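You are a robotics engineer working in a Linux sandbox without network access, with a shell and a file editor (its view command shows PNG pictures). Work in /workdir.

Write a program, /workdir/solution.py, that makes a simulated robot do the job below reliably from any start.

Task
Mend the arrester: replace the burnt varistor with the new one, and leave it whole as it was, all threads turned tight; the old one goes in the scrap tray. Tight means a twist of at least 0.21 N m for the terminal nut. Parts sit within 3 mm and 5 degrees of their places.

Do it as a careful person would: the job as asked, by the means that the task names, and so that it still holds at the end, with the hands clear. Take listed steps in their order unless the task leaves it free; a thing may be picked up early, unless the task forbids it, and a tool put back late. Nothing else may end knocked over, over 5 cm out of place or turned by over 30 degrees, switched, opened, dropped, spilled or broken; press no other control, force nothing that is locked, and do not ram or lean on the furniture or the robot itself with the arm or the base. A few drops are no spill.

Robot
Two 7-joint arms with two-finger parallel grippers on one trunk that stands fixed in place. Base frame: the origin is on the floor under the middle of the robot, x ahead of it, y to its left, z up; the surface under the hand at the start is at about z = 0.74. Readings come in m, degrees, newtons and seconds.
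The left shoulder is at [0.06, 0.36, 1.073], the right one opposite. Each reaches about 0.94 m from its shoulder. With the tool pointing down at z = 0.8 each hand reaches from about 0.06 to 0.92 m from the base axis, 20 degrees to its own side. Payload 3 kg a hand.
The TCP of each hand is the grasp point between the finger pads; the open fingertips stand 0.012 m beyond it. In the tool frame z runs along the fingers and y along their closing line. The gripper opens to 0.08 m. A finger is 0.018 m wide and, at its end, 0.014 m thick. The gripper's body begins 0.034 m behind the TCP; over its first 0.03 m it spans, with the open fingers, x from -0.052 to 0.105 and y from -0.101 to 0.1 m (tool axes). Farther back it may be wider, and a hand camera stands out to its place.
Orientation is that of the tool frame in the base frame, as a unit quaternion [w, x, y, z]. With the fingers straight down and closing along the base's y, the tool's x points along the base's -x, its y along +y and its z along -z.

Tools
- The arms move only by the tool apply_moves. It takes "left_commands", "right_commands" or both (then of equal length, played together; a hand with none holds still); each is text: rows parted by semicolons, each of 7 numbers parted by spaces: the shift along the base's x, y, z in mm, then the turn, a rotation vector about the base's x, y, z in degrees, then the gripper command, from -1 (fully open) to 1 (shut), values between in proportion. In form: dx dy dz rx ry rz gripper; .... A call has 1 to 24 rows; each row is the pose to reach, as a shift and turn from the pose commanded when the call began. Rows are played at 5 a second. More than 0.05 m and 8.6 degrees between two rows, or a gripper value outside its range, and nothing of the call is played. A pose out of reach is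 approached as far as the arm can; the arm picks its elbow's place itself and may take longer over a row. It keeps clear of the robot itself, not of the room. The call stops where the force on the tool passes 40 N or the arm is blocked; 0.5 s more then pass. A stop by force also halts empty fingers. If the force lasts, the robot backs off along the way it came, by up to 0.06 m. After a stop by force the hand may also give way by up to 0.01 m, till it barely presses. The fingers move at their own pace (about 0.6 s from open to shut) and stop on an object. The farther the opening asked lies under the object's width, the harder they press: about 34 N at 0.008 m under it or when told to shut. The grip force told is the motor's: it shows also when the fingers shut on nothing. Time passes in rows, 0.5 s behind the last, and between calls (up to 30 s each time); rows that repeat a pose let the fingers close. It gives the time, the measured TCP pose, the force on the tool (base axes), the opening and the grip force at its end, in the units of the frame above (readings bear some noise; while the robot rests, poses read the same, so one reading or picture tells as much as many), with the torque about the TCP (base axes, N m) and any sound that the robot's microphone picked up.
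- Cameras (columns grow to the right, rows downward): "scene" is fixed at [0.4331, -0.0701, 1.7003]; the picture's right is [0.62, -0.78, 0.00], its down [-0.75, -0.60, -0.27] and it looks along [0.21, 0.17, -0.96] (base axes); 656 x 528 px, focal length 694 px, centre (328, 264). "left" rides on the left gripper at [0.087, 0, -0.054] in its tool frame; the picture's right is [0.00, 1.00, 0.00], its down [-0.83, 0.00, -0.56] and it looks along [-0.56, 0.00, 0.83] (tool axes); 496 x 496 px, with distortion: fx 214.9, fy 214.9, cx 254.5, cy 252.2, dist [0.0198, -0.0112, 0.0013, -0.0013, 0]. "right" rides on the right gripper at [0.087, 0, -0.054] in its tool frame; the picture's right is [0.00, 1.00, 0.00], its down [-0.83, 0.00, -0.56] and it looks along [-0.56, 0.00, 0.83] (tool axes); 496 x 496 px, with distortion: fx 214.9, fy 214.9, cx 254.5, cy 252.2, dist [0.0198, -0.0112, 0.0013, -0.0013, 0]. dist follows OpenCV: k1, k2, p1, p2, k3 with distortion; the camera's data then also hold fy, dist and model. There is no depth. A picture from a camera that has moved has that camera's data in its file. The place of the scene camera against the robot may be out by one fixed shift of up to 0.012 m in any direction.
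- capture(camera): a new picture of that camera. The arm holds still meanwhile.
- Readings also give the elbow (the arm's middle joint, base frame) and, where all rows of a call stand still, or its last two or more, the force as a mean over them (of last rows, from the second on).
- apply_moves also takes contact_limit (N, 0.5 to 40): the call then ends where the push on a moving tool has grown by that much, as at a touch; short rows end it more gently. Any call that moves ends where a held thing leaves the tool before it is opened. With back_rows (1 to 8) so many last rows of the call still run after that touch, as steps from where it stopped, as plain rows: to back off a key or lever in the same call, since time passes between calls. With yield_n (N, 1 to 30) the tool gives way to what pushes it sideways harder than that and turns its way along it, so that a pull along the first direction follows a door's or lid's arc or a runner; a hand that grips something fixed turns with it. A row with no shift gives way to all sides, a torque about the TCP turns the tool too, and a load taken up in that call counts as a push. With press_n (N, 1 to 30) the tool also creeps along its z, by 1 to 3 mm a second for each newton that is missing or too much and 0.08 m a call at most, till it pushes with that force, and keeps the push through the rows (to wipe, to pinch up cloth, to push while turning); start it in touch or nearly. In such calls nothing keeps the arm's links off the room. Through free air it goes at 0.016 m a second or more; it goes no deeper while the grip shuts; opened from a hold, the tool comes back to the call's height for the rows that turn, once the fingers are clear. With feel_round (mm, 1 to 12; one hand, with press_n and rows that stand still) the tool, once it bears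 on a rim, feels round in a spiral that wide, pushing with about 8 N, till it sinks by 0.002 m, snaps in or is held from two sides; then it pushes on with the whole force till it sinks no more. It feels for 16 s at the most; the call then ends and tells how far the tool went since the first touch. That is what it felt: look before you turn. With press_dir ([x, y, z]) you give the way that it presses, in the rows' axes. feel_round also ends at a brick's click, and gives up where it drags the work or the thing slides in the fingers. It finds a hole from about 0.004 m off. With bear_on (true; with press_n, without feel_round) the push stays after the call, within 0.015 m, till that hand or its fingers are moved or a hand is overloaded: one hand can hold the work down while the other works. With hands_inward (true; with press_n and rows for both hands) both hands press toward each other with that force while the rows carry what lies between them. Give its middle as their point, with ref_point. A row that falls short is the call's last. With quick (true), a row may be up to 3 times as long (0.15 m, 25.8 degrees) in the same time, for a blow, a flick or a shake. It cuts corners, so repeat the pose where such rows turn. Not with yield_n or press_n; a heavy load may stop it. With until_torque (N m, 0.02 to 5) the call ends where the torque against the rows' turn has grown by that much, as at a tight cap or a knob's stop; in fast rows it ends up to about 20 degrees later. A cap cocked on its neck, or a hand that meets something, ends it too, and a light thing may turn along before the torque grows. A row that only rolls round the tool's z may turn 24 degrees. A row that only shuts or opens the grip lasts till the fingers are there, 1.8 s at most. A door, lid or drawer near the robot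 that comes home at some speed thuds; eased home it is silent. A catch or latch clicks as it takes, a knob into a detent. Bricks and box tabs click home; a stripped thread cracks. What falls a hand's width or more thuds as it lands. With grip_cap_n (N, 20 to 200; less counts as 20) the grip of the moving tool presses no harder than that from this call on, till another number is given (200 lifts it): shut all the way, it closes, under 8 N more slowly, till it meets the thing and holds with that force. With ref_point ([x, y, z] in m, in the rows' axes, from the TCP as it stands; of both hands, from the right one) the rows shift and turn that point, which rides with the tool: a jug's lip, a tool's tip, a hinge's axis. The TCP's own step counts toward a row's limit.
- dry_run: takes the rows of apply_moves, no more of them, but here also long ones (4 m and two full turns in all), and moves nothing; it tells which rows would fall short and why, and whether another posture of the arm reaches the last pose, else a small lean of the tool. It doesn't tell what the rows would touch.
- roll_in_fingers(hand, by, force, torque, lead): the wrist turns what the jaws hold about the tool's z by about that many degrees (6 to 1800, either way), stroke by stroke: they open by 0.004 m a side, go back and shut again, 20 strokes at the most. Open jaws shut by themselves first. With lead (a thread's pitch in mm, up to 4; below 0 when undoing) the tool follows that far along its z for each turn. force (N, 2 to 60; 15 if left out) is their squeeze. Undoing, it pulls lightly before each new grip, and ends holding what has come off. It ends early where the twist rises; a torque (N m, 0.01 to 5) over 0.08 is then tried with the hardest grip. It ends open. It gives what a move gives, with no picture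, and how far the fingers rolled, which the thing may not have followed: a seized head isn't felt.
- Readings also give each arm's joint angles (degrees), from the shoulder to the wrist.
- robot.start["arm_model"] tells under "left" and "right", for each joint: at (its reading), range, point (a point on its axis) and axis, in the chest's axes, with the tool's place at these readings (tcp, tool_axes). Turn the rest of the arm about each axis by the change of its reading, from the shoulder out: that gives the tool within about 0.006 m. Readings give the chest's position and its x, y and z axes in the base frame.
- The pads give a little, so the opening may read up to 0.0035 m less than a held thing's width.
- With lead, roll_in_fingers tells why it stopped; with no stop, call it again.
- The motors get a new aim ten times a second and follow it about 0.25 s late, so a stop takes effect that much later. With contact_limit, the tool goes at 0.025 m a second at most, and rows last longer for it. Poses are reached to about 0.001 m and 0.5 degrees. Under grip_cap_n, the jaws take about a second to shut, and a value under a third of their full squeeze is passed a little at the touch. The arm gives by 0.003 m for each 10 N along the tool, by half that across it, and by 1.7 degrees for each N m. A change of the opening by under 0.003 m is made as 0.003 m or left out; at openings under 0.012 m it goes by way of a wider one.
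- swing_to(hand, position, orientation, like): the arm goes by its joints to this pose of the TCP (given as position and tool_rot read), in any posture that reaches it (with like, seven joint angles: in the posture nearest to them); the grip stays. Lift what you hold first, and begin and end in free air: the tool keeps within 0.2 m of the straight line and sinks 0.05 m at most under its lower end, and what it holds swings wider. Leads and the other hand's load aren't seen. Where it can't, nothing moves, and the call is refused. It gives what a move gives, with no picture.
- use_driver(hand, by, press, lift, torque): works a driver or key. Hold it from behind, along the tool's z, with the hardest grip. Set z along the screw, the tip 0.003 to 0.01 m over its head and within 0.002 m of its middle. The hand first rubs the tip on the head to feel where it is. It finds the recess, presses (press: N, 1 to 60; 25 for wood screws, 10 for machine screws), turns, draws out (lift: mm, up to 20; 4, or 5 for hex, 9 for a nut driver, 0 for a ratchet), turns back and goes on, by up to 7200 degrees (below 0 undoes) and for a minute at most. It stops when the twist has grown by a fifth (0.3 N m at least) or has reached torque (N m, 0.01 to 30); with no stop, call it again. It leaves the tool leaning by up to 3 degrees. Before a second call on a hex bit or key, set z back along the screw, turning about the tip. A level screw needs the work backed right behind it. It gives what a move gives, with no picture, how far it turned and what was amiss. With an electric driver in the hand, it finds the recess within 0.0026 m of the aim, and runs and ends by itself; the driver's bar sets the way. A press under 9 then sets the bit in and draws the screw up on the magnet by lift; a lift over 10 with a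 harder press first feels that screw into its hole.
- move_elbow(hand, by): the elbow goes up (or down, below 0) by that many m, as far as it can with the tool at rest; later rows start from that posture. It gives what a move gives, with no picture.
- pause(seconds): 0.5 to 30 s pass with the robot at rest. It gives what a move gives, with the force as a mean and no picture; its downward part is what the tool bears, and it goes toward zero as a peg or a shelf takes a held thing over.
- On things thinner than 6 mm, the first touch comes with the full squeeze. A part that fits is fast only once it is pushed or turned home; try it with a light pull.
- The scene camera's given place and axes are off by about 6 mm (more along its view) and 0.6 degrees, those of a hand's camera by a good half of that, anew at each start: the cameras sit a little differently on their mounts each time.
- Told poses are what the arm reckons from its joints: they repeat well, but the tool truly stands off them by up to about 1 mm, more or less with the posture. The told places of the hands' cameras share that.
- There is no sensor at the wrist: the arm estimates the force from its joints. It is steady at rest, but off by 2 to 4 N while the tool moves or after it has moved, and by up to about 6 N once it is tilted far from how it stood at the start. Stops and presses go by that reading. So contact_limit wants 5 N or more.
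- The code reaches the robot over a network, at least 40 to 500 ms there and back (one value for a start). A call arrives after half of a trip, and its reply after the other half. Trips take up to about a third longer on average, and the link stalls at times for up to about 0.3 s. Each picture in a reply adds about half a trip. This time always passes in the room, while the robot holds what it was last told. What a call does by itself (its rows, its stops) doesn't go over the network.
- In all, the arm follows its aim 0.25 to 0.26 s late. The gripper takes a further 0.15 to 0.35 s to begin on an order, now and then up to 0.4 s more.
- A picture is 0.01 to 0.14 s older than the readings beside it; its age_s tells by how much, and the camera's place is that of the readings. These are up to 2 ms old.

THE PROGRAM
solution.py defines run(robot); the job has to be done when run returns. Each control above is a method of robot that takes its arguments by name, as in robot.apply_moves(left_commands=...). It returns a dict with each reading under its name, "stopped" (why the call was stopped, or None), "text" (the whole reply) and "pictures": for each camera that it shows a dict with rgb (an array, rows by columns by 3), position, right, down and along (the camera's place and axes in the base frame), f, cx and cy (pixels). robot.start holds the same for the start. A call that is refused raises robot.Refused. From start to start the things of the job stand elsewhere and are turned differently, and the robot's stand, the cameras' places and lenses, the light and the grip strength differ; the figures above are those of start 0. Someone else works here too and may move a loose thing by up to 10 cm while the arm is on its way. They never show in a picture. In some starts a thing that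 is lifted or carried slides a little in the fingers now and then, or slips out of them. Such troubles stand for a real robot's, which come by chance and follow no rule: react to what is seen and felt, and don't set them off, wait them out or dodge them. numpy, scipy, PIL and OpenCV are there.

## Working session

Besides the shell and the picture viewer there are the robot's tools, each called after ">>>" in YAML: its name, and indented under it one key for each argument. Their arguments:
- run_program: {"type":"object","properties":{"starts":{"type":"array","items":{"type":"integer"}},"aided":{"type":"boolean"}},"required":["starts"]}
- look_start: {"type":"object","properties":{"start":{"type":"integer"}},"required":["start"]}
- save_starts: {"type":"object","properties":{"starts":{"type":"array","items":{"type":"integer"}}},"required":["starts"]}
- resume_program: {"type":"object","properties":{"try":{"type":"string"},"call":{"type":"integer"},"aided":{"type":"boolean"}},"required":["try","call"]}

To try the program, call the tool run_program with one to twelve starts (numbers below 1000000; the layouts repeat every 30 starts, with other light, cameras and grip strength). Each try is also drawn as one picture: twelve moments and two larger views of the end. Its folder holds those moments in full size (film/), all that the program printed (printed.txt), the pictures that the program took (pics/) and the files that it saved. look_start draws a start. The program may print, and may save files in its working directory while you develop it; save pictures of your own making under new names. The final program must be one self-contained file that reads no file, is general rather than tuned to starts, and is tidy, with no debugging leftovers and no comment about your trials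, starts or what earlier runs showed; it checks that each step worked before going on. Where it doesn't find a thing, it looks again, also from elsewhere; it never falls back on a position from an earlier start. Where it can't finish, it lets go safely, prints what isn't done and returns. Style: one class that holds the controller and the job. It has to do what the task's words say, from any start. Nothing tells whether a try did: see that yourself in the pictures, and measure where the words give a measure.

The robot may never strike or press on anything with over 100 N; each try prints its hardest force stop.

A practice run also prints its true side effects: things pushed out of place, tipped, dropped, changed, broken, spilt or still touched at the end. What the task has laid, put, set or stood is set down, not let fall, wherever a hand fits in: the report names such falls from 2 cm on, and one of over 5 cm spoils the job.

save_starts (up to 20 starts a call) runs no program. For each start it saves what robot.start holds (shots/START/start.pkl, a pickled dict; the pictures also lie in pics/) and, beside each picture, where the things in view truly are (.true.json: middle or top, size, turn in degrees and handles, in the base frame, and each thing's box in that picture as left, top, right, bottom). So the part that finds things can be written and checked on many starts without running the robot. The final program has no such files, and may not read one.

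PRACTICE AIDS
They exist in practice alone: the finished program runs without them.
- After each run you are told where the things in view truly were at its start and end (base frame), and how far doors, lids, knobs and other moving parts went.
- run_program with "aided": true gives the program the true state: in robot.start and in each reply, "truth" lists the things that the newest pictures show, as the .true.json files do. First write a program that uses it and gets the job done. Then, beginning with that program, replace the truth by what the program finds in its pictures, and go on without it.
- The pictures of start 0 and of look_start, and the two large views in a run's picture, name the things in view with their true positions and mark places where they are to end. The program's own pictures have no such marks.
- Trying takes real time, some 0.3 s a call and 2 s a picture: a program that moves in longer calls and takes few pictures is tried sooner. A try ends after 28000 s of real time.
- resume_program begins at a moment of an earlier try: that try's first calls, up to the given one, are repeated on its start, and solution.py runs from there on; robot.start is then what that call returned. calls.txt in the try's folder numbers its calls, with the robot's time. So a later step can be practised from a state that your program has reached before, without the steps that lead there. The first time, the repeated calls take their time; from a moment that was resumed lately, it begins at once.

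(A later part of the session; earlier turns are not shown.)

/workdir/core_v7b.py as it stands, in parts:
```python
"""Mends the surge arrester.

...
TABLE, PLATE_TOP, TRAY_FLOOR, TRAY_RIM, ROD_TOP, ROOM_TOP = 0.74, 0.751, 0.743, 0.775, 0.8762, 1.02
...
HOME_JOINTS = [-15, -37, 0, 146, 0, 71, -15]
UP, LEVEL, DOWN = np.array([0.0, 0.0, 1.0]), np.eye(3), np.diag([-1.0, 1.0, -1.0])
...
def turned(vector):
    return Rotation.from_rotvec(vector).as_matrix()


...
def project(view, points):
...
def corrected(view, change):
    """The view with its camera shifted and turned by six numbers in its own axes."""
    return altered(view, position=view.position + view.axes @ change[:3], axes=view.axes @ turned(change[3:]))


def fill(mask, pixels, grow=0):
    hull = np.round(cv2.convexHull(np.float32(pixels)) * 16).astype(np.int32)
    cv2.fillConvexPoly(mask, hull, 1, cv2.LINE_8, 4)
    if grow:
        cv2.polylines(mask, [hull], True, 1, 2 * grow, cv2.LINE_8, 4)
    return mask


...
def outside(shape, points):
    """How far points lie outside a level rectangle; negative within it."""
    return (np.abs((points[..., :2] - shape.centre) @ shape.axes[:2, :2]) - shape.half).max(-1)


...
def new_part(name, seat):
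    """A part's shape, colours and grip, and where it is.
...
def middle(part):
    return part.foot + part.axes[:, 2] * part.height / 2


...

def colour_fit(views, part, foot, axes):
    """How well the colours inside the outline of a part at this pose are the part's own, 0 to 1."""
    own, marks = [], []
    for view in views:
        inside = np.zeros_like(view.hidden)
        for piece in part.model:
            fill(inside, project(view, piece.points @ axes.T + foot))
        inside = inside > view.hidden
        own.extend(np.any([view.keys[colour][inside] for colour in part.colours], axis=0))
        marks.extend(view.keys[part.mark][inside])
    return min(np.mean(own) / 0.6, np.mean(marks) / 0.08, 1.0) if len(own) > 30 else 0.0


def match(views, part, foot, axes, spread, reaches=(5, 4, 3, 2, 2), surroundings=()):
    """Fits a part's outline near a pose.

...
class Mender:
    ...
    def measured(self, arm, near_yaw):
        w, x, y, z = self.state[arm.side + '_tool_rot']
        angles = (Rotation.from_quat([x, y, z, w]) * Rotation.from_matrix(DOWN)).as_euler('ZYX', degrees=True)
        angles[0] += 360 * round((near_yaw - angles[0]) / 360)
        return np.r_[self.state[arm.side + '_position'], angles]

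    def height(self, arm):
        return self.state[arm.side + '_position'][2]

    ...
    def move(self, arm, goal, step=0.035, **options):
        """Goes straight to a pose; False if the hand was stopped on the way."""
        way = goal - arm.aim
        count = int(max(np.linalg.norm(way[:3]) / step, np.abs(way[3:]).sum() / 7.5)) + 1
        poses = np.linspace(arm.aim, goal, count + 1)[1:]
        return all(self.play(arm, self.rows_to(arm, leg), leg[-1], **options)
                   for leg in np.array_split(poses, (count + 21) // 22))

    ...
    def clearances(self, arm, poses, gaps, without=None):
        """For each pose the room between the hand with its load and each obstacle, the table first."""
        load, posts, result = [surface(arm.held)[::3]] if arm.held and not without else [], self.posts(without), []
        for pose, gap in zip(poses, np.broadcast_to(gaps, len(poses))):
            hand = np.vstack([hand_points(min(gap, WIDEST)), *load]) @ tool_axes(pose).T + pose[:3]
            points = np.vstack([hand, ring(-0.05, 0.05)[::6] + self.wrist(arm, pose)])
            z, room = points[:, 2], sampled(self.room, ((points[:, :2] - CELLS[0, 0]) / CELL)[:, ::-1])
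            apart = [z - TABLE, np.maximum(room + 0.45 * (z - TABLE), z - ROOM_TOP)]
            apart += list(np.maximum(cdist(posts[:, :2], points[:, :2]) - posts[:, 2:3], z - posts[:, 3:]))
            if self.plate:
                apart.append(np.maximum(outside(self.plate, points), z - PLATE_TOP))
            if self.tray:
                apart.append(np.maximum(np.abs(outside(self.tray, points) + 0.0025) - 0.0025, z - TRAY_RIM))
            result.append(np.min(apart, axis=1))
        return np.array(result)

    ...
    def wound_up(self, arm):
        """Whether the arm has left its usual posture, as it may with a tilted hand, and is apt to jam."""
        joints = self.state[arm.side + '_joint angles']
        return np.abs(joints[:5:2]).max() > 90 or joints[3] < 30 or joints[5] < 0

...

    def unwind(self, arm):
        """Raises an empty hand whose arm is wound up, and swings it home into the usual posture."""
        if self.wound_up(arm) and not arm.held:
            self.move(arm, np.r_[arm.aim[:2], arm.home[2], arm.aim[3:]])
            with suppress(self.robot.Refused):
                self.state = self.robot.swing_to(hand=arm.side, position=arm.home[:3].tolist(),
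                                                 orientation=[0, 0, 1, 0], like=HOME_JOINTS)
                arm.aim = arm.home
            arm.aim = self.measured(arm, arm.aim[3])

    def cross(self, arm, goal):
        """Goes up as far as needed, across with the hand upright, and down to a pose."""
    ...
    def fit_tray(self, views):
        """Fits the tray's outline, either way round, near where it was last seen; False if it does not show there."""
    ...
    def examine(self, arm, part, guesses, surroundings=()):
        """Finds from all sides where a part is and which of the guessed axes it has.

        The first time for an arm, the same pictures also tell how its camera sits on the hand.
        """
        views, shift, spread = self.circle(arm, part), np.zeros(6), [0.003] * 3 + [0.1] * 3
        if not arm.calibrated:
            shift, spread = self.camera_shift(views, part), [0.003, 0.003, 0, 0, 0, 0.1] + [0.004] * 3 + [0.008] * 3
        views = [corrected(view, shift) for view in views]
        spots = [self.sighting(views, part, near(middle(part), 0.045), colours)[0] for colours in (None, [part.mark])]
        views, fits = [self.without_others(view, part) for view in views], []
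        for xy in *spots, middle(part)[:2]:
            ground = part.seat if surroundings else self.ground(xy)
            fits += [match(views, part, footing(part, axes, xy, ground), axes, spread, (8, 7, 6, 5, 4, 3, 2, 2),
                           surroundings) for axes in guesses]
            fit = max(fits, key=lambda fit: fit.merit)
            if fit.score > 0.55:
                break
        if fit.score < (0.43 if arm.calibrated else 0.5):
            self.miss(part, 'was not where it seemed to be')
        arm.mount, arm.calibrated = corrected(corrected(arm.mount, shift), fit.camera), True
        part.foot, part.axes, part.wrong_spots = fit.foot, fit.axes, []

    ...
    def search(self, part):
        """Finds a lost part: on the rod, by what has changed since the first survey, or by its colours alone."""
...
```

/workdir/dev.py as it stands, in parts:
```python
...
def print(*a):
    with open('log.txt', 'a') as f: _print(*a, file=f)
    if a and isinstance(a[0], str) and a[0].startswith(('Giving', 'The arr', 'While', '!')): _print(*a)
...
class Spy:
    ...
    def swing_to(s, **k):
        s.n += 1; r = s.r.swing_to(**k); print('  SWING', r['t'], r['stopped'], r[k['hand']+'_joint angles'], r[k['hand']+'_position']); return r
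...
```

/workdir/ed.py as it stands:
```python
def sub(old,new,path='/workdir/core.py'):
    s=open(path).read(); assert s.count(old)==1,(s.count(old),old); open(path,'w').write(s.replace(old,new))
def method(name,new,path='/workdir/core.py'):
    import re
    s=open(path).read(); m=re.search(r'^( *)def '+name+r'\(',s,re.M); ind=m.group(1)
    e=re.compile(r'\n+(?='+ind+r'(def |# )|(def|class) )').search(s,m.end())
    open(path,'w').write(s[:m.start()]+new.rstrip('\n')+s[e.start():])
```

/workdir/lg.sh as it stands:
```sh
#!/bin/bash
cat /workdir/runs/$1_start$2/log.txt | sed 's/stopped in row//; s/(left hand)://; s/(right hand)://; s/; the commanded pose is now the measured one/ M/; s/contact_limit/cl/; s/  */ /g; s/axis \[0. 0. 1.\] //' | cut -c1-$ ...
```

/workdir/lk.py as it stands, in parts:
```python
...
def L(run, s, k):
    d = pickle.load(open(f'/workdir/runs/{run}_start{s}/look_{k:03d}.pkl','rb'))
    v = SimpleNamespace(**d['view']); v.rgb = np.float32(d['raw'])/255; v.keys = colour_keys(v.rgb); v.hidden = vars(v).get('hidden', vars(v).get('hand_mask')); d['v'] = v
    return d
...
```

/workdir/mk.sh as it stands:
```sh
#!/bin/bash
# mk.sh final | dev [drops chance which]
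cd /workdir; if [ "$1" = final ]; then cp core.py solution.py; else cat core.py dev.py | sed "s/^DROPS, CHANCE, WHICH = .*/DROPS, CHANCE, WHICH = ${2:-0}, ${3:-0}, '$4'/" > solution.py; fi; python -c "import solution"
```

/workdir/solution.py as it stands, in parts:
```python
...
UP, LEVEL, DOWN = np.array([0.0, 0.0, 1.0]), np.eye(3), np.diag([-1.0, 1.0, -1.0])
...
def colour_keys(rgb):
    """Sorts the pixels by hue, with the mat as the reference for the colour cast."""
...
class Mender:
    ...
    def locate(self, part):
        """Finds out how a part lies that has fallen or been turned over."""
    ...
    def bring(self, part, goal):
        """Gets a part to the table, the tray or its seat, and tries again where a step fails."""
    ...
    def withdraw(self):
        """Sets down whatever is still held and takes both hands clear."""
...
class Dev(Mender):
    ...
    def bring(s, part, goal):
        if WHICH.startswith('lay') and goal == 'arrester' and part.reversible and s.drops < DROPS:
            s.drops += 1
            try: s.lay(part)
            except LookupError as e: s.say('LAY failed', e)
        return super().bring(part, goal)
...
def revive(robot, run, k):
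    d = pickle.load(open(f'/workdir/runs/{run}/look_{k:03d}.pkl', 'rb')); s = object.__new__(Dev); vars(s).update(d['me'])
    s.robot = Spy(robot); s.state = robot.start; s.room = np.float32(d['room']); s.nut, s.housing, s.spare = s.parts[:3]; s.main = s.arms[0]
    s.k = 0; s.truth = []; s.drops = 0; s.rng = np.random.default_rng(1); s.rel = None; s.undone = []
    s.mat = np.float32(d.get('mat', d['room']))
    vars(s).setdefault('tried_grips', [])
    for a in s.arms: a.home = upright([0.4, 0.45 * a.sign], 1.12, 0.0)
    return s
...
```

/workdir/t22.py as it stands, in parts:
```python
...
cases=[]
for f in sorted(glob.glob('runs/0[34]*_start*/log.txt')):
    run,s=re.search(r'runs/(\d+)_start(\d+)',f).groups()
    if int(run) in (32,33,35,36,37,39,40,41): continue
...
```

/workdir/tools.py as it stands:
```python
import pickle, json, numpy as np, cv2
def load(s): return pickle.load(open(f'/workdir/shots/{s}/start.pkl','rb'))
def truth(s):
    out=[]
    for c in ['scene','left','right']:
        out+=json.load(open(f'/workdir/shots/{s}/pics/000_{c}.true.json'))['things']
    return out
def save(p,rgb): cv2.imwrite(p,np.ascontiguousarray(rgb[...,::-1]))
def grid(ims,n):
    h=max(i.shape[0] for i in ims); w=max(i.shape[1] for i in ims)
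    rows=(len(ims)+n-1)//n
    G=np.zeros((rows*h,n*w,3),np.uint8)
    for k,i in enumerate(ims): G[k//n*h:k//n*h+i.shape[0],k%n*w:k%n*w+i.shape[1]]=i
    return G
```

```bash
cd /workdir && python - <<'E'
from ed import *
sub('''                apart.append(np.maximum(np.abs(outside(self.tray, points) + 0.0025) - 0.0025, z - TRAY_RIM))
''','''                side = np.sign(outside(self.tray, pose) + 0.0025)
                apart.append(np.maximum(side * (outside(self.tray, points) + 0.0025) - 0.0025, z - TRAY_RIM))
''')
sub('''        views = [corrected(view, shift) for view in views]
''','''        elif self.tray and outside(self.tray, middle(part)) < 0.05:
            self.fit_tray(views)
        views = [corrected(view, shift) for view in views]
''')
method('colour_fit','''def colour_fit(views, part, foot, axes):
    """How well the colours inside the outline of a part at this pose are its own, 0 to 1; green rules out grey ones."""
    own, marks, green = [], [], []
    for view in views:
        inside = np.zeros_like(view.hidden)
        for piece in part.model:
            fill(inside, project(view, piece.points @ axes.T + foot))
        inside = inside > view.hidden
        own.extend(np.any([view.keys[colour][inside] for colour in part.colours], axis=0))
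        marks.extend(view.keys[part.mark][inside])
        green.extend(view.keys['green'][inside] & (part.mark == 'grey'))
    if len(own) < 30:
        return 0.0
    return np.clip(min(np.mean(own) / 0.6, np.mean(marks) / 0.08, 2 - np.mean(green) / 0.08), 0, 1)
''')
method('unwind','''    def unwind(self, arm):
        """Raises an empty hand whose arm is wound up and, once over everything, swings it into the usual posture."""
        if self.wound_up(arm) and not arm.held:
            self.move(arm, np.r_[arm.aim[:2], arm.home[2], arm.aim[3:]])
            if self.height(arm) > ROOM_TOP:
                with suppress(self.robot.Refused):
                    self.state = self.robot.swing_to(hand=arm.side, position=arm.home[:3].tolist(),
                                                     orientation=[0, 0, 1, 0], like=HOME_JOINTS)
                    arm.aim = arm.home
            arm.aim = self.measured(arm, arm.aim[3])
''')
E
cat > t31.py <<'E'
from lk import *
import re
def green(ds,part,c,tilt):
    out=[]
    for d in ds:
        v=d['v']; inside=np.zeros_like(v.hidden)
        for piece in part.model: fill(inside, project(v,piece.points@part.axes.T+part.foot))
        out.extend(v.keys['green'][inside>v.hidden])
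    return np.mean(out) if len(out) else np.nan
res={}
for f in sorted(glob.glob('runs/0[34]*_start*/log.txt')):
    run,s=re.search(r'runs/(\d+)_start(\d+)',f).groups()
    for l in open(f):
        m=re.search(r"(examine|measure|on rod)#(\d+) (?:left |right )?(burnt varistor|new varistor|varistor|housing) ",l)
        if not m: continue
        k=int(m[2])
        try: ds=[L(run,s,j) for j in (range(k-3,k+1) if m[1]=='examine' else [k])]
        except Exception: continue
        name=m[3]; part=new_part(name,0)
        e=re.search(r'err \[(.*?)\] tilt (\d+) yaw (-?\d+)',l)
        if not e or np.abs(np.fromstring(e[1],sep=' ')).max()>4: continue
        if m[1]=='on rod':
            M=ds[-1]['me']; p=[q for q in M['parts'] if q.name==name and q.seat and q.place in('arrester','lost','rod')]
            if name!='housing' and 'burnt' not in name: continue
            part.foot=np.r_[M['axis'],p[-1].seat]
        else:
            c=np.fromstring(re.search(r'\[([-\d. ]+)\] ',l[m.end()-1:])[1],sep=' ')/1000
            a=re.search(r"(\d+)/(-?\d+)",l[m.end():]); part.axes=turned(UP*np.radians(int(a[2])))@turned([0,np.radians(int(a[1])),0]); part.foot=c-part.axes[:,2]*part.height/2
        res.setdefault((m[1],name.replace('new ',''),int(e[2])%180>45),[]).append(green(ds,part,0,0))
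for k,v in sorted(res.items()): print(k,len(v),np.nanpercentile(v,[0,10,50,90,100]).round(3))
E
python t31.py 2>&1 | tail -20
```

```text
Traceback (most recent call last):
  File "/workdir/t31.py", line 28, in <module>
    a=re.search(r"(\d+)/(-?\d+)",l[m.end():]); part.axes=turned(UP*np.radians(int(a[2])))@turned([0,np.radians(int(a[1])),0]); part.foot=c-part.axes[:,2]*part.height/2
                                                                                  ~^^^
TypeError: 'NoneType' object is not subscriptable
```

```bash
cd /workdir && sed -i 's|l\[m.end():\]); part.axes|l[m.end():]) or (0,0,0); part.axes|' t31.py && python t31.py 2>&1 | tail -20
```

```text
('examine', 'burnt varistor', False) 14 [0.    0.    0.    0.    0.001]
('examine', 'burnt varistor', True) 3 [0.    0.    0.    0.007 0.009]
('examine', 'housing', False) 17 [0.    0.    0.002 0.009 0.017]
('examine', 'housing', True) 64 [0.    0.002 0.005 0.013 0.029]
('examine', 'varistor', False) 67 [0.206 0.219 0.444 0.463 0.472]
('examine', 'varistor', True) 2 [0.61  0.626 0.692 0.757 0.774]
('measure', 'burnt varistor', False) 34 [0. 0. 0. 0. 0.]
('measure', 'housing', False) 101 [0.    0.    0.    0.009 0.015]
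('measure', 'varistor', False) 198 [0.107 0.384 0.455 0.559 0.788]
('on rod', 'burnt varistor', False) 2 [0.002 0.005 0.018 0.031 0.034]
('on rod', 'housing', False) 33 [0.    0.    0.    0.    0.001]
```

```bash
cd /workdir && python - <<'E'
import pickle
for k in (33,34,35):
    d=pickle.load(open(f'runs/045_start16/look_{k:03d}.pkl','rb')); print(k,d['n'],[(p.name,p.place) for p in d['me']['parts']])
E
./mk.sh dev && cat >> solution.py <<'E'

def run(robot):
    s = revive(robot, '045_start16', 33)
    views = []
    for k in (1, 2, 3):
        d = pickle.load(open(f'/workdir/runs/045_start16/look_{k:03d}.pkl', 'rb')); v = SimpleNamespace(**d['view']); v.rgb = np.float32(d['raw'])/255; v.keys = colour_keys(v.rgb); views.append(v)
    s.first_views = views
    burnt = [p for p in s.parts if p.scrap][0]
    try:
        s.bring(burnt, 'tray'); s.withdraw()
    except Exception: print('!' + traceback.format_exc()[-900:])
E
```

```text
33 247 [('nut', 'table'), ('housing', 'table'), ('new varistor', 'table'), ('burnt varistor', 'lost'), ('varistor', 'table')]
34 251 [('nut', 'table'), ('housing', 'table'), ('new varistor', 'table'), ('burnt varistor', 'lost'), ('varistor', 'table')]
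35 253 [('nut', 'table'), ('housing', 'table'), ('new varistor', 'table'), ('burnt varistor', 'lost'), ('varistor', 'table')]
```

>>> resume_program:
  try: "runs/045_start16"
  call: 247
  aided: true

```text
start 16: the program ran to its end; ended at 519 s after 74 calls; force stops 1, the hardest at 44 N; side effects: none; picture: runs/046_start16/film.png
truly, at the start (base frame, m): varistor middle [0.411, 0.021, 0.751], turned -23.0 degrees; arrester housing middle [0.45, 0.13, 0.815], turned -90.0 degrees; terminal nut middle [0.45, 0.13, 0.876], turned -90.0 degrees; scrap tray top [0.502, -0.042, 0.743], turned -94.0 degrees; blue capacitor middle [0.54, -0.27, 0.787], turned -102.0 degrees; leaflet middle [0.704, 0.262, 0.873], turned -98.0 degrees; spark guard middle [0.47, 0.565, 0.824], turned -90.0 degrees; tail resistor middle [0.455, -0.27, 0.787], turned -75.0 degrees; support insulator middle [0.54, -0.35, 0.787], turned -82.0 degrees; scrap tray middle [0.502, -0.042, 0.757], turned -94.0 degrees; dome nut middle [0.33, 0.53, 0.752], turned -90.0 degrees; connecting cup middle [0.455, -0.35, 0.757], turned -105.0 degrees; connecting cup middle [0.37, -0.27, 0.757], turned -98.0 degrees; yellow capacitor middle [0.54, -0.43, 0.787], turned -95.0 degrees
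truly, at the end (base frame, m): varistor middle [0.451, 0.13, 0.783], turned -90.0 degrees; varistor middle [0.451, 0.13, 0.805], turned -90.0 degrees; varistor middle [0.411, 0.021, 0.751], turned -23.0 degrees; varistor middle [0.33, 0.06, 0.751], turned 21.0 degrees; arrester housing middle [0.44, 0.268, 0.791], turned -53.0 degrees; terminal nut middle [0.291, -0.02, 0.749], turned 159.0 degrees; burnt varistor middle [0.52, -0.042, 0.754], turned 173.0 degrees; scrap tray top [0.519, -0.041, 0.743], turned -97.0 degrees; spark guard middle [0.47, 0.565, 0.824], turned -90.0 degrees; yellow capacitor middle [0.54, -0.43, 0.787], turned -95.0 degrees; connecting cup middle [0.37, -0.43, 0.757], turned -90.0 degrees; connecting cup middle [0.455, -0.43, 0.757], turned -80.0 degrees; support insulator middle [0.54, -0.35, 0.787], turned -82.0 degrees; dome nut middle [0.33, 0.53, 0.752], turned -90.0 degrees; connecting cup middle [0.37, -0.35, 0.757], turned -70.0 degrees; connecting cup middle [0.455, -0.35, 0.757], turned -105.0 degrees
```

```bash
cd /workdir && ./lg.sh 046 16 160 | grep -v "play {'cl': 7}.*touch"; ./mk.sh dev && cat >> solution.py <<'E'

def run(robot):
    global TRACE
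    TRACE = True
    s = revive(robot, '045_start16', 18); arm = s.main
    arm.aim = s.measured(arm, 17); arm.grip = 1 - 2*.045/.08
    s.nut.foot, s.nut.axes, s.nut.place = np.array([.29, -.02, .74]), LEVEL, 'table'
    try:
        s.locate(s.nut); s.withdraw()
    except Exception: print('!' + traceback.format_exc()[-900:])
E
```

```text
 SWING 431.8 None [-14.3, -37.2, -0.3, 146.3, -0.3, 71.1, -14.5] [0.4001, 0.4498, 1.1198]
[8 438s] sighting#3 burnt varistor [ 0.45 -0.05] 0.55 err [ 0.5 0.8 -1. ] tilt 0 yaw -176
[21 450s] examine#7 left burnt varistor [451.5 -46.7 750.8] [('0/0', 0.84, 195), ('98/21', 0.3, -63)] err [ 0.5 0.3 -0.2] tilt 0 yaw -176
[21 450s] == carry burnt varistor table -> tray
[21 450s] grip left [ 452. -47. 768. -191. 0. 0.] w 30 then 0 room 4.0
[27 456s] measure#8 burnt varistor False [451.5 -46.7 751. ] 0/0 score 0.28 err [0.5 0.3 0. ] tilt 0 yaw -176
Trying again: the burnt varistor is not where it was.
 SWING 469.3 None [-14.5, -37.4, -0.2, 146.5, -0.2, 70.7, -14.5] [0.4006, 0.4501, 1.1201]
[37 474s] tray#11 True [0.512, -0.044] [0.519, -0.041, 0.757]
[37 474s] sighting#11 burnt varistor [ 0.45 -0.04] 0.54 err [ 1. 1.7 -1. ] tilt 0 yaw -176
[50 486s] examine#15 left burnt varistor [451.6 -46.9 750.9] [('0/0', 0.85, 201), ('103/22', 0.32, -54)] err [ 0.6 0.1 -0.1] tilt 0 yaw -176
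[50 486s] == carry burnt varistor table -> tray
[50 486s] grip left [452. -47. 768. -11. 0. 0.] w 30 then 0 room 4.0
[56 494s] measure#16 burnt varistor True [450.4 -46.3 751. ] 0/0 score 0.76 err [-0.6 0.7 0. ] tilt 0 yaw -176
[59 498s] measure#17 burnt varistor True [450.5 -46.3 751. ] 0/0 score 0.78 err [-0.5 0.7 0. ] tilt 0 yaw -176
[60 500s] grasp left burnt varistor [450.4 -46.3 767.5 -11. 0.1 -0. ] gap 0.0293 N 32.6
[61 500s] rest at [519. -42. 771. -21. 0. 0.] room 8.0
[66 505s] fit tray#18 True [0.85, 0.28] red 1.0 [0. 0.] [519. -42. 813. -21. -0. 0.] [ 400. -450. 1120. -0. -0. 0.]
[66 505s] rest at [519. -41. 771. -21. 0. 0.] room 8.0
[72 512s] sighting#19 burnt varistor [ 0.53 -0.04] 0.94 err [ 8. -2.5 -4. ] tilt 0 yaw 173
```

>>> resume_program:
  try: "runs/045_start16"
  call: 149
  aided: true

```text
start 16: the program ran to its end; ended at 304 s after 22 calls; force stops 0; side effects: none; picture: runs/047_start16/film.png
truly, at the start (base frame, m): varistor middle [0.411, 0.021, 0.751], turned -23.0 degrees; arrester housing middle [0.45, 0.13, 0.815], turned -90.0 degrees; terminal nut middle [0.45, 0.13, 0.876], turned -90.0 degrees; scrap tray top [0.502, -0.042, 0.743], turned -94.0 degrees; blue capacitor middle [0.54, -0.27, 0.787], turned -102.0 degrees; leaflet middle [0.704, 0.262, 0.873], turned -98.0 degrees; spark guard middle [0.47, 0.565, 0.824], turned -90.0 degrees; tail resistor middle [0.455, -0.27, 0.787], turned -75.0 degrees; support insulator middle [0.54, -0.35, 0.787], turned -82.0 degrees; scrap tray middle [0.502, -0.042, 0.757], turned -94.0 degrees; dome nut middle [0.33, 0.53, 0.752], turned -90.0 degrees; connecting cup middle [0.455, -0.35, 0.757], turned -105.0 degrees; connecting cup middle [0.37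, -0.27, 0.757], turned -98.0 degrees; yellow capacitor middle [0.54, -0.43, 0.787], turned -95.0 degrees
truly, at the end (base frame, m): varistor middle [0.411, 0.021, 0.751], turned -23.0 degrees; arrester housing middle [0.45, 0.13, 0.815], turned -90.0 degrees; terminal nut middle [0.291, -0.02, 0.749], turned 159.0 degrees; scrap tray top [0.502, -0.042, 0.743], turned -94.0 degrees; spark guard middle [0.47, 0.565, 0.824], turned -90.0 degrees; yellow capacitor middle [0.54, -0.43, 0.787], turned -95.0 degrees; connecting cup middle [0.37, -0.43, 0.757], turned -90.0 degrees; connecting cup middle [0.455, -0.43, 0.757], turned -80.0 degrees; support insulator middle [0.54, -0.35, 0.787], turned -82.0 degrees; dome nut middle [0.33, 0.53, 0.752], turned -90.0 degrees; connecting cup middle [0.37, -0.35, 0.757], turned -70.0 degrees; connecting cup middle [0.455, -0.35, 0.757], turned -105.0 degrees; tail resistor middle [0.455, -0.27, 0.787], turned -75.0 degrees; dome nut middle [0.33, 0.605, 0.752], turned -90.0 degrees; blue capacitor middle [0.54, -0.27, 0.787], turned -102.0 degrees; connecting cup middle [0.37, -0.27, 0.757], turned -98.0 degrees
```

```bash
cd /workdir && ./lg.sh 047 16 170; cp core.py core_v7c.py; awk 'length>120' core.py; python -m pyflakes core.py 2>&1 | head
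```

```text
[1 254s] q [287. -21. 788. 17. -35. -0.] [134. 43. -57. 148. 3. 13. 98.]
[2 256s] q [287. -21. 925. 17. -35. -0.] [164. 34. -91. 151. -2. 30. 92.]
[3 257s] q [287. -21. 925. 17. -0. -0.] [ 163. 15. -102. 147. 24. 39. 59.]
[4 259s] q [ 287. -22. 1120. 17. -0. 0.] [ 158. 57. -119. 129. 47. 88. 38.]
 SWING 264.5 None [-14.3, -37.4, -0.4, 146.4, -0.2, 71.0, -14.4] [0.3999, 0.4495, 1.1203]
[6 268s] q [290. -20. 964. 26. -0. 0.] [ -6. -20. 66. 145. 24. 46. 67.]
[7 270s] q [290. -20. 834. 26. 0. 0.] [-63. -19. 127. 146. 36. 27. 59.]
[9 273s] q [ 291. -19. 1120. 26. 0. -0.] [-65. 32. 131. 131. -25. 72. 105.]
 SWING 277.5 None [-14.7, -37.5, 0.1, 146.5, -0.2, 70.8, -14.7] [0.4, 0.4493, 1.1199]
[11 282s] q [290. -20. 959. -64. 0. -0.] [ 22. -10. 37. 146. 9. 42. -12.]
[12 284s] q [290. -19. 783. -64. 0. -0.] [ 30. 22. 23. 145. -29. 17. 16.]
[14 286s] q [ 290. -19. 784. -154. 0. -0.] [ 11. 27. 39. 143. -49. 23. -60.]
[15 286s] q [ 290. -20. 834. -154. 0. -0.] [ 1. 19. 52. 146. -35. 27. -69.]
[17 288s] q [ 290. -20. 835. -244. 0. -0.] [ -14. 30. 65. 144. -54. 34. -148.]
[18 289s] q [ 290. -20. 784. -244. 0. -0.] [ -4. 37. 53. 141. -64. 32. -140.]
[19 289s] examine#4 left nut [290.8 -19.9 748.5] [('1/112', 0.8, 164), ('179/-45', 0.51, 50)] err [-0.2 0.1 -0.5] tilt 0 yaw 159
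[20 296s] q [ 290. -20. 965. -244. 0. -0.] [ -46. 32. 104. 143. -40. 53. -155.]
[21 300s] q [ 346. 222. 1044. -118. -0. -0.] [-112. 53. 140. 158. -33. 70. -64.]
[22 304s] q [ 400. 450. 1120. 0. 0. 0.] [-139. 54. 137. 144. -34. 83. 17.]
python3.13: No module named pyflakes
```

```bash
cd /workdir && python - <<'E'
import ast,re
src=open('core.py').read(); t=ast.parse(src)
names=[n.name for n in ast.walk(t) if isinstance(n,(ast.FunctionDef,ast.ClassDef))]
names+=[x.id for n in t.body if isinstance(n,ast.Assign) for g in n.targets for x in ast.walk(g) if isinstance(x,ast.Name)]
names+=[a.asname or a.name for n in t.body if isinstance(n,(ast.Import,ast.ImportFrom)) for a in n.names]
print('unused',[n for n in names if len(re.findall(r'\b'+n+r'\b',src))<2])
for f in ast.walk(t):
    if isinstance(f,ast.FunctionDef):
        st={x.id for x in ast.walk(f) if isinstance(x,ast.Name) and isinstance(x.ctx,ast.Store)}|{a.arg for a in f.args.args}
        ld={x.id for x in ast.walk(f) if isinstance(x,ast.Name) and isinstance(x.ctx,ast.Load)}
        if st-ld-{'_','self'}: print(f.name,st-ld)
print([l for l in src.split('\n') if re.search(r'truth|open\(|pickle|#',l)])
E
./mk.sh final && cmp core.py solution.py
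```

```text
unused ['__init__']
['    # Moving', '    # Planning', '    # Seeing', '    # Handling', '    # The job']
```

>>> run_program:
  starts: [110,111,112,113,114,115,116,117,118,119,120,121]
  aided: false

```text
start 110: the program ran to its end; ended at 930 s after 447 calls; force stops 0; side effects: none; picture: runs/048_start110/film.png
truly, at the start (base frame, m): varistor middle [0.703, -0.022, 0.751], turned -53.0 degrees; arrester housing middle [0.65, 0.08, 0.815], turned -90.0 degrees; terminal nut middle [0.65, 0.08, 0.876], turned -90.0 degrees; scrap tray top [0.554, -0.093, 0.743], turned -95.0 degrees; tail resistor middle [0.655, -0.32, 0.787], turned -75.0 degrees; scrap tray middle [0.554, -0.093, 0.757], turned -95.0 degrees; connecting cup middle [0.57, -0.32, 0.757], turned -98.0 degrees; blue capacitor middle [0.74, -0.32, 0.787], turned -102.0 degrees; connecting cup middle [0.57, -0.4, 0.757], turned -70.0 degrees; spark guard middle [0.67, 0.515, 0.824], turned -90.0 degrees; connecting cup middle [0.655, -0.4, 0.757], turned -105.0 degrees; support insulator middle [0.74, -0.4, 0.787], turned -82.0 degrees; connecting cup middle [0.57, -0.48, 0.757], turned -90.0 degrees; connecting cup middle [0.655, -0.48, 0.757], turned -80.0 degrees; dome nut middle [0.53, 0.48, 0.752], turned -90.0 degrees; yellow capacitor middle [0.74, -0.48, 0.787], turned -95.0 degrees
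truly, at the end (base frame, m): arrester housing middle [0.65, 0.079, 0.815], turned 20.0 degrees; terminal nut middle [0.65, 0.08, 0.876], turned 99.0 degrees; burnt varistor middle [0.554, -0.096, 0.754], turned -167.0 degrees; scrap tray top [0.554, -0.095, 0.743], turned -95.0 degrees; dome nut middle [0.53, 0.48, 0.752], turned -90.0 degrees; spark guard middle [0.67, 0.515, 0.824], turned -90.0 degrees; connecting cup middle [0.57, -0.48, 0.757], turned -90.0 degrees; connecting cup middle [0.57, -0.4, 0.757], turned -70.0 degrees; connecting cup middle [0.57, -0.32, 0.757], turned -98.0 degrees; tail resistor middle [0.655, -0.32, 0.787], turned -75.0 degrees; connecting cup middle [0.655, -0.48, 0.757], turned -80.0 degrees
Trying again: the varistor slipped out of the fingers.
Trying again: the new varistor slipped out of the fingers.
Trying again: the new varistor slipped out of the fingers.
Trying again: the housing slipped out of the fingers.
The arrester is mended.

start 111: the program ran to its end; ended at 457 s after 263 calls; force stops 0; side effects: none; picture: runs/048_start111/film.png
truly, at the start (base frame, m): varistor middle [0.72, 0.32, 0.751], turned 27.0 degrees; arrester housing middle [0.7, 0.18, 0.815], turned -90.0 degrees; terminal nut middle [0.7, 0.18, 0.876], turned -90.0 degrees; scrap tray top [0.606, 0.008, 0.743], turned -78.0 degrees; scrap tray middle [0.606, 0.008, 0.757], turned -78.0 degrees; connecting cup middle [0.62, -0.22, 0.757], turned -98.0 degrees; tail resistor middle [0.705, -0.22, 0.787], turned -75.0 degrees; dome nut middle [0.58, 0.58, 0.752], turned -90.0 degrees
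truly, at the end (base frame, m): arrester housing middle [0.7, 0.18, 0.815], turned -90.0 degrees; terminal nut middle [0.7, 0.18, 0.876], turned 102.0 degrees; burnt varistor middle [0.605, 0.007, 0.754], turned -60.0 degrees; scrap tray top [0.606, 0.008, 0.743], turned -78.0 degrees; dome nut middle [0.58, 0.58, 0.752], turned -90.0 degrees; connecting cup middle [0.62, -0.38, 0.757], turned -90.0 degrees
The arrester is mended.

start 112: the program ran to its end; ended at 446 s after 259 calls; force stops 0; side effects: none; picture: runs/048_start112/film.png
truly, at the start (base frame, m): varistor middle [0.597, 0.183, 0.751], turned -111.0 degrees; arrester housing middle [0.7, 0.18, 0.815], turned -90.0 degrees; terminal nut middle [0.7, 0.18, 0.876], turned -90.0 degrees; scrap tray top [0.667, -0.008, 0.743], turned -87.0 degrees; tail resistor middle [0.705, -0.22, 0.787], turned -75.0 degrees; scrap tray middle [0.667, -0.008, 0.757], turned -87.0 degrees; blue capacitor middle [0.79, -0.22, 0.787], turned -102.0 degrees; connecting cup middle [0.62, -0.22, 0.757], turned -98.0 degrees
truly, at the end (base frame, m): arrester housing middle [0.7, 0.179, 0.815], turned -90.0 degrees; terminal nut middle [0.7, 0.18, 0.876], turned 97.0 degrees; burnt varistor middle [0.668, -0.011, 0.754], turned -99.0 degrees; scrap tray top [0.667, -0.008, 0.743], turned -87.0 degrees; connecting cup middle [0.62, -0.38, 0.757], turned -90.0 degrees
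The arrester is mended.

start 113: the program ran to its end; ended at 449 s after 261 calls; force stops 0; side effects: none; picture: runs/048_start113/film.png
truly, at the start (base frame, m): varistor middle [0.389, 0.164, 0.751], turned 28.0 degrees; arrester housing middle [0.5, -0.02, 0.815], turned -90.0 degrees; terminal nut middle [0.5, -0.02, 0.876], turned -90.0 degrees; scrap tray top [0.471, -0.184, 0.743], turned -82.0 degrees; leaflet middle [0.743, 0.084, 0.873], turned -85.0 degrees; spark guard middle [0.52, 0.415, 0.824], turned -90.0 degrees; blue capacitor middle [0.59, -0.42, 0.787], turned -102.0 degrees; tail resistor middle [0.505, -0.42, 0.787], turned -75.0 degrees; support insulator middle [0.59, -0.5, 0.787], turned -82.0 degrees; scrap tray middle [0.471, -0.184, 0.757], turned -82.0 degrees; connecting cup middle [0.42, -0.42, 0.757], turned -98.0 degrees; connecting cup middle [0.505, -0.5, 0.757], turned -105.0 degrees
truly, at the end (base frame, m): arrester housing middle [0.499, -0.02, 0.815], turned -90.0 degrees; terminal nut middle [0.5, -0.02, 0.876], turned 107.0 degrees; burnt varistor middle [0.471, -0.184, 0.754], turned -180.0 degrees; scrap tray top [0.471, -0.184, 0.743], turned -82.0 degrees; spark guard middle [0.52, 0.415, 0.824], turned -90.0 degrees; tail resistor middle [0.505, -0.42, 0.787], turned -75.0 degrees; dome nut middle [0.38, 0.455, 0.752], turned -90.0 degrees; connecting cup middle [0.42, -0.42, 0.757], turned -98.0 degrees; connecting cup middle [0.42, -0.5, 0.757], turned -70.0 degrees; dome nut middle [0.38, 0.38, 0.752], turned -90.0 degrees; connecting cup middle [0.505, -0.5, 0.757], turned -105.0 degrees; blue capacitor middle [0.59, -0.42, 0.787], turned -102.0 degrees; support insulator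 middle [0.59, -0.5, 0.787], turned -82.0 degrees; connecting cup middle [0.42, -0.58, 0.757], turned -90.0 degrees; connecting cup middle [0.505, -0.58, 0.757], turned -80.0 degrees; yellow capacitor middle [0.59, -0.58, 0.787], turned -95.0 degrees
The arrester is mended.

start 114: the program ran to its end; ended at 434 s after 261 calls; force stops 0; side effects: none; picture: runs/048_start114/film.png
truly, at the start (base frame, m): varistor middle [0.702, 0.224, 0.751], turned -19.0 degrees; arrester housing middle [0.65, 0.13, 0.815], turned -90.0 degrees; terminal nut middle [0.65, 0.13, 0.876], turned -90.0 degrees; scrap tray top [0.602, -0.066, 0.743], turned -109.0 degrees; scrap tray middle [0.602, -0.066, 0.757], turned -109.0 degrees; connecting cup middle [0.57, -0.27, 0.757], turned -98.0 degrees; tail resistor middle [0.655, -0.27, 0.787], turned -75.0 degrees; dome nut middle [0.53, 0.53, 0.752], turned -90.0 degrees; connecting cup middle [0.57, -0.35, 0.757], turned -70.0 degrees; spark guard middle [0.67, 0.565, 0.824], turned -90.0 degrees; blue capacitor middle [0.74, -0.27, 0.787], turned -102.0 degrees; connecting cup middle [0.655, -0.35, 0.757], turned -105.0 degrees; dome nut middle [0.53, 0.605, 0.752], turned -90.0 degrees; support insulator middle [0.74, -0.35, 0.787], turned -82.0 degrees; connecting cup middle [0.57, -0.43, 0.757], turned -90.0 degrees
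truly, at the end (base frame, m): arrester housing middle [0.651, 0.13, 0.815], turned -90.0 degrees; terminal nut middle [0.65, 0.13, 0.876], turned 127.0 degrees; burnt varistor middle [0.6, -0.072, 0.754], turned -130.0 degrees; scrap tray top [0.602, -0.066, 0.743], turned -109.0 degrees; dome nut middle [0.53, 0.53, 0.752], turned -90.0 degrees; connecting cup middle [0.57, -0.43, 0.757], turned -90.0 degrees; spark guard middle [0.67, 0.565, 0.824], turned -90.0 degrees; connecting cup middle [0.57, -0.35, 0.757], turned -70.0 degrees; connecting cup middle [0.57, -0.27, 0.757], turned -98.0 degrees; connecting cup middle [0.655, -0.43, 0.757], turned -80.0 degrees
The arrester is mended.

start 115: the program ran to its end; ended at 488 s after 258 calls; force stops 0; side effects: none; picture: runs/048_start115/film.png
truly, at the start (base frame, m): varistor middle [0.643, 0.216, 0.751], turned -82.0 degrees; arrester housing middle [0.65, 0.03, 0.815], turned -90.0 degrees; terminal nut middle [0.65, 0.03, 0.876], turned -90.0 degrees; scrap tray top [0.593, -0.203, 0.743], turned -101.0 degrees; scrap tray middle [0.593, -0.203, 0.757], turned -101.0 degrees; tail resistor middle [0.655, -0.37, 0.787], turned -75.0 degrees; connecting cup middle [0.57, -0.37, 0.757], turned -98.0 degrees; blue capacitor middle [0.74, -0.37, 0.787], turned -102.0 degrees; connecting cup middle [0.57, -0.45, 0.757], turned -70.0 degrees; spark guard middle [0.67, 0.465, 0.824], turned -90.0 degrees; dome nut middle [0.53, 0.43, 0.752], turned -90.0 degrees; connecting cup middle [0.655, -0.45, 0.757], turned -105.0 degrees; support insulator middle [0.74, -0.45, 0.787], turned -82.0 degrees
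truly, at the end (base frame, m): arrester housing middle [0.651, 0.03, 0.815], turned -90.0 degrees; terminal nut middle [0.65, 0.03, 0.876], turned 91.0 degrees; burnt varistor middle [0.591, -0.2, 0.754], turned -86.0 degrees; scrap tray top [0.593, -0.203, 0.743], turned -101.0 degrees; dome nut middle [0.53, 0.43, 0.752], turned -90.0 degrees; spark guard middle [0.67, 0.465, 0.824], turned -90.0 degrees; connecting cup middle [0.57, -0.45, 0.757], turned -70.0 degrees; connecting cup middle [0.57, -0.37, 0.757], turned -98.0 degrees; connecting cup middle [0.57, -0.53, 0.757], turned -90.0 degrees; tail resistor middle [0.655, -0.37, 0.787], turned -75.0 degrees; connecting cup middle [0.655, -0.45, 0.757], turned -105.0 degrees
The arrester is mended.

start 116: the program ran to its end; ended at 425 s after 259 calls; force stops 0; side effects: none; picture: runs/048_start116/film.png
truly, at the start (base frame, m): varistor middle [0.657, 0.181, 0.751], turned -7.0 degrees; arrester housing middle [0.6, 0.08, 0.815], turned -90.0 degrees; terminal nut middle [0.6, 0.08, 0.876], turned -90.0 degrees; scrap tray top [0.527, -0.101, 0.743], turned -105.0 degrees; tail resistor middle [0.605, -0.32, 0.787], turned -75.0 degrees; scrap tray middle [0.527, -0.101, 0.757], turned -105.0 degrees; blue capacitor middle [0.69, -0.32, 0.787], turned -102.0 degrees; connecting cup middle [0.52, -0.32, 0.757], turned -98.0 degrees; connecting cup middle [0.52, -0.4, 0.757], turned -70.0 degrees; support insulator middle [0.69, -0.4, 0.787], turned -82.0 degrees; connecting cup middle [0.605, -0.4, 0.757], turned -105.0 degrees; spark guard middle [0.62, 0.515, 0.824], turned -90.0 degrees; dome nut middle [0.48, 0.48, 0.752], turned -90.0 degrees; leaflet middle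 [0.835, 0.032, 0.873], turned -99.0 degrees; yellow capacitor middle [0.69, -0.48, 0.787], turned -95.0 degrees; connecting cup middle [0.52, -0.48, 0.757], turned -90.0 degrees
truly, at the end (base frame, m): arrester housing middle [0.6, 0.079, 0.815], turned -90.0 degrees; terminal nut middle [0.6, 0.08, 0.876], turned 117.0 degrees; burnt varistor middle [0.525, -0.107, 0.754], turned -60.0 degrees; scrap tray top [0.527, -0.101, 0.743], turned -105.0 degrees; dome nut middle [0.48, 0.48, 0.752], turned -90.0 degrees; connecting cup middle [0.52, -0.48, 0.757], turned -90.0 degrees; connecting cup middle [0.52, -0.4, 0.757], turned -70.0 degrees; connecting cup middle [0.52, -0.32, 0.757], turned -98.0 degrees; tail resistor middle [0.605, -0.32, 0.787], turned -75.0 degrees; connecting cup middle [0.605, -0.48, 0.757], turned -80.0 degrees; connecting cup middle [0.605, -0.4, 0.757], turned -105.0 degrees; yellow capacitor middle [0.69, -0.48, 0.787], turned -95.0 degrees; support insulator middle [0.69, -0.4, 0.787], turned -82.0 degrees
The arrester is mended.

start 117: the program ran to its end; ended at 482 s after 302 calls; force stops 0; side effects: none; picture: runs/048_start117/film.png
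truly, at the start (base frame, m): varistor middle [0.64, 0.219, 0.751], turned -147.0 degrees; arrester housing middle [0.55, 0.13, 0.815], turned -90.0 degrees; terminal nut middle [0.55, 0.13, 0.876], turned -90.0 degrees; scrap tray top [0.474, -0.033, 0.743], turned -84.0 degrees; tail resistor middle [0.555, -0.27, 0.787], turned -75.0 degrees; scrap tray middle [0.474, -0.033, 0.757], turned -84.0 degrees; blue capacitor middle [0.64, -0.27, 0.787], turned -102.0 degrees; connecting cup middle [0.47, -0.27, 0.757], turned -98.0 degrees; spark guard middle [0.57, 0.565, 0.824], turned -90.0 degrees; support insulator middle [0.64, -0.35, 0.787], turned -82.0 degrees; connecting cup middle [0.555, -0.35, 0.757], turned -105.0 degrees; connecting cup middle [0.47, -0.35, 0.757], turned -70.0 degrees; leaflet middle [0.801, 0.045, 0.873], turned -90.0 degrees; dome nut middle [0.43, 0.53, 0.752], turned -90.0 degrees; yellow capacitor middle [0.64, -0.43, 0.787], turned -95.0 degrees; connecting cup middle [0.555, -0.43, 0.757], turned -80.0 degrees
truly, at the end (base frame, m): arrester housing middle [0.55, 0.13, 0.815], turned -90.0 degrees; terminal nut middle [0.55, 0.13, 0.876], turned 118.0 degrees; burnt varistor middle [0.473, -0.032, 0.754], turned 128.0 degrees; scrap tray top [0.474, -0.033, 0.743], turned -84.0 degrees; spark guard middle [0.57, 0.565, 0.824], turned -90.0 degrees; connecting cup middle [0.47, -0.43, 0.757], turned -90.0 degrees; dome nut middle [0.43, 0.53, 0.752], turned -90.0 degrees; connecting cup middle [0.47, -0.35, 0.757], turned -70.0 degrees; connecting cup middle [0.555, -0.43, 0.757], turned -80.0 degrees; connecting cup middle [0.555, -0.35, 0.757], turned -105.0 degrees; tail resistor middle [0.555, -0.27, 0.787], turned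 -75.0 degrees; yellow capacitor middle [0.64, -0.43, 0.787], turned -95.0 degrees; connecting cup middle [0.47, -0.27, 0.757], turned -98.0 degrees; support insulator middle [0.64, -0.35, 0.787], turned -82.0 degrees
Trying again: the varistor slipped out of the fingers.
Trying again: the varistor slipped out of the fingers.
Trying again: the burnt varistor slipped out of the fingers.
The arrester is mended.

start 118: the program ran to its end; ended at 500 s after 264 calls; force stops 0; side effects: none; picture: runs/048_start118/film.png
truly, at the start (base frame, m): varistor middle [0.677, 0.198, 0.751], turned 4.0 degrees; arrester housing middle [0.6, 0.13, 0.815], turned -90.0 degrees; terminal nut middle [0.6, 0.13, 0.876], turned -90.0 degrees; scrap tray top [0.513, -0.075, 0.743], turned -81.0 degrees; spark guard middle [0.62, 0.565, 0.824], turned -90.0 degrees; dome nut middle [0.48, 0.53, 0.752], turned -90.0 degrees; scrap tray middle [0.513, -0.075, 0.757], turned -81.0 degrees; tail resistor middle [0.605, -0.27, 0.787], turned -75.0 degrees; blue capacitor middle [0.69, -0.27, 0.787], turned -102.0 degrees; connecting cup middle [0.52, -0.27, 0.757], turned -98.0 degrees; dome nut middle [0.48, 0.605, 0.752], turned -90.0 degrees
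truly, at the end (base frame, m): arrester housing middle [0.6, 0.129, 0.815], turned -90.0 degrees; terminal nut middle [0.6, 0.13, 0.876], turned 108.0 degrees; burnt varistor middle [0.513, -0.075, 0.754], turned -70.0 degrees; scrap tray top [0.513, -0.075, 0.743], turned -81.0 degrees; spark guard middle [0.62, 0.565, 0.824], turned -90.0 degrees; connecting cup middle [0.52, -0.43, 0.757], turned -90.0 degrees; connecting cup middle [0.52, -0.35, 0.757], turned -70.0 degrees; connecting cup middle [0.605, -0.43, 0.757], turned -80.0 degrees; connecting cup middle [0.52, -0.27, 0.757], turned -98.0 degrees; connecting cup middle [0.605, -0.35, 0.757], turned -105.0 degrees; tail resistor middle [0.605, -0.27, 0.787], turned -75.0 degrees; yellow capacitor middle [0.69, -0.43, 0.787], turned -95.0 degrees
The arrester is mended.

start 119: the program ran to its end; ended at 464 s after 260 calls; force stops 0; side effects: none; picture: runs/048_start119/film.png
truly, at the start (base frame, m): varistor middle [0.588, 0.227, 0.751], turned 81.0 degrees; arrester housing middle [0.55, 0.03, 0.815], turned -90.0 degrees; terminal nut middle [0.55, 0.03, 0.876], turned -90.0 degrees; scrap tray top [0.502, -0.161, 0.743], turned -84.0 degrees; spark guard middle [0.57, 0.465, 0.824], turned -90.0 degrees; scrap tray middle [0.502, -0.161, 0.757], turned -84.0 degrees; tail resistor middle [0.555, -0.37, 0.787], turned -75.0 degrees; leaflet middle [0.815, 0.077, 0.873], turned -75.0 degrees; blue capacitor middle [0.64, -0.37, 0.787], turned -102.0 degrees; dome nut middle [0.43, 0.43, 0.752], turned -90.0 degrees; connecting cup middle [0.47, -0.37, 0.757], turned -98.0 degrees; dome nut middle [0.43, 0.505, 0.752], turned -90.0 degrees; support insulator middle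 [0.64, -0.45, 0.787], turned -82.0 degrees; connecting cup middle [0.47, -0.45, 0.757], turned -70.0 degrees
truly, at the end (base frame, m): arrester housing middle [0.551, 0.03, 0.815], turned -91.0 degrees; terminal nut middle [0.55, 0.03, 0.876], turned 100.0 degrees; burnt varistor middle [0.502, -0.162, 0.754], turned -140.0 degrees; scrap tray top [0.502, -0.161, 0.743], turned -84.0 degrees; dome nut middle [0.43, 0.43, 0.752], turned -90.0 degrees; connecting cup middle [0.47, -0.45, 0.757], turned -70.0 degrees; tail resistor middle [0.555, -0.37, 0.787], turned -75.0 degrees; connecting cup middle [0.47, -0.37, 0.757], turned -98.0 degrees; connecting cup middle [0.47, -0.53, 0.757], turned -90.0 degrees; connecting cup middle [0.555, -0.45, 0.757], turned -105.0 degrees; connecting cup middle [0.555, -0.53, 0.757], turned -80.0 degrees; support insulator middle [0.64, -0.45, 0.787], turned -82.0 degrees; blue capacitor middle [0.64, -0.37, 0.787], turned -102.0 degrees; yellow capacitor middle [0.64, -0.53, 0.787], turned -95.0 degrees
The arrester is mended.

start 120: the program ran to its end; ended at 445 s after 260 calls; force stops 0; side effects: none; picture: runs/048_start120/film.png
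truly, at the start (base frame, m): varistor middle [0.677, 0.212, 0.751], turned 163.0 degrees; arrester housing middle [0.7, 0.08, 0.815], turned -90.0 degrees; terminal nut middle [0.7, 0.08, 0.876], turned -90.0 degrees; scrap tray top [0.679, -0.126, 0.743], turned -114.0 degrees; tail resistor middle [0.705, -0.32, 0.787], turned -75.0 degrees; blue capacitor middle [0.79, -0.32, 0.787], turned -102.0 degrees; scrap tray middle [0.679, -0.126, 0.757], turned -114.0 degrees; connecting cup middle [0.62, -0.32, 0.757], turned -98.0 degrees; support insulator middle [0.79, -0.4, 0.787], turned -82.0 degrees; connecting cup middle [0.705, -0.4, 0.757], turned -105.0 degrees; connecting cup middle [0.62, -0.4, 0.757], turned -70.0 degrees; spark guard middle [0.72, 0.515, 0.824], turned -90.0 degrees; yellow capacitor middle [0.79, -0.48, 0.787], turned -95.0 degrees; dome nut middle [0.58, 0.48, 0.752], turned -90.0 degrees; leaflet middle [0.921, 0.029, 0.873], turned -96.0 degrees; connecting cup middle [0.705, -0.48, 0.757], turned -80.0 degrees
truly, at the end (base frame, m): arrester housing middle [0.701, 0.08, 0.815], turned -90.0 degrees; terminal nut middle [0.7, 0.08, 0.876], turned 106.0 degrees; burnt varistor middle [0.668, -0.117, 0.754], turned 30.0 degrees; scrap tray top [0.679, -0.126, 0.743], turned -114.0 degrees; dome nut middle [0.58, 0.48, 0.752], turned -90.0 degrees; connecting cup middle [0.62, -0.48, 0.757], turned -90.0 degrees; connecting cup middle [0.62, -0.4, 0.757], turned -70.0 degrees; spark guard middle [0.72, 0.515, 0.824], turned -90.0 degrees; connecting cup middle [0.62, -0.32, 0.757], turned -98.0 degrees
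The arrester is mended.

start 121: the program ran to its end; ended at 540 s after 323 calls; force stops 0; side effects: none; picture: runs/048_start121/film.png
truly, at the start (base frame, m): varistor middle [0.77, 0.05, 0.751], turned -35.0 degrees; arrester housing middle [0.7, -0.02, 0.815], turned -90.0 degrees; terminal nut middle [0.7, -0.02, 0.876], turned -90.0 degrees; scrap tray top [0.708, -0.22, 0.743], turned -129.0 degrees; scrap tray middle [0.708, -0.22, 0.757], turned -129.0 degrees; tail resistor middle [0.705, -0.42, 0.787], turned -75.0 degrees; spark guard middle [0.72, 0.415, 0.824], turned -90.0 degrees; dome nut middle [0.58, 0.38, 0.752], turned -90.0 degrees; connecting cup middle [0.62, -0.42, 0.757], turned -98.0 degrees; blue capacitor middle [0.79, -0.42, 0.787], turned -102.0 degrees; connecting cup middle [0.62, -0.5, 0.757], turned -70.0 degrees; dome nut middle [0.58, 0.455, 0.752], turned -90.0 degrees; connecting cup middle [0.705, -0.5, 0.757], turned -105.0 degrees; support insulator middle [0.79, -0.5, 0.787], turned -82.0 degrees
truly, at the end (base frame, m): arrester housing middle [0.7, -0.02, 0.815], turned -90.0 degrees; terminal nut middle [0.7, -0.02, 0.876], turned 111.0 degrees; burnt varistor middle [0.714, -0.213, 0.754], turned 127.0 degrees; scrap tray top [0.708, -0.22, 0.743], turned -129.0 degrees; dome nut middle [0.58, 0.455, 0.752], turned -90.0 degrees; dome nut middle [0.58, 0.38, 0.752], turned -90.0 degrees; connecting cup middle [0.62, -0.42, 0.757], turned -98.0 degrees; connecting cup middle [0.62, -0.5, 0.757], turned -70.0 degrees; spark guard middle [0.72, 0.415, 0.824], turned -90.0 degrees; connecting cup middle [0.62, -0.58, 0.757], turned -90.0 degrees
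Trying again: the burnt varistor is not where it was.
The arrester is mended.
```

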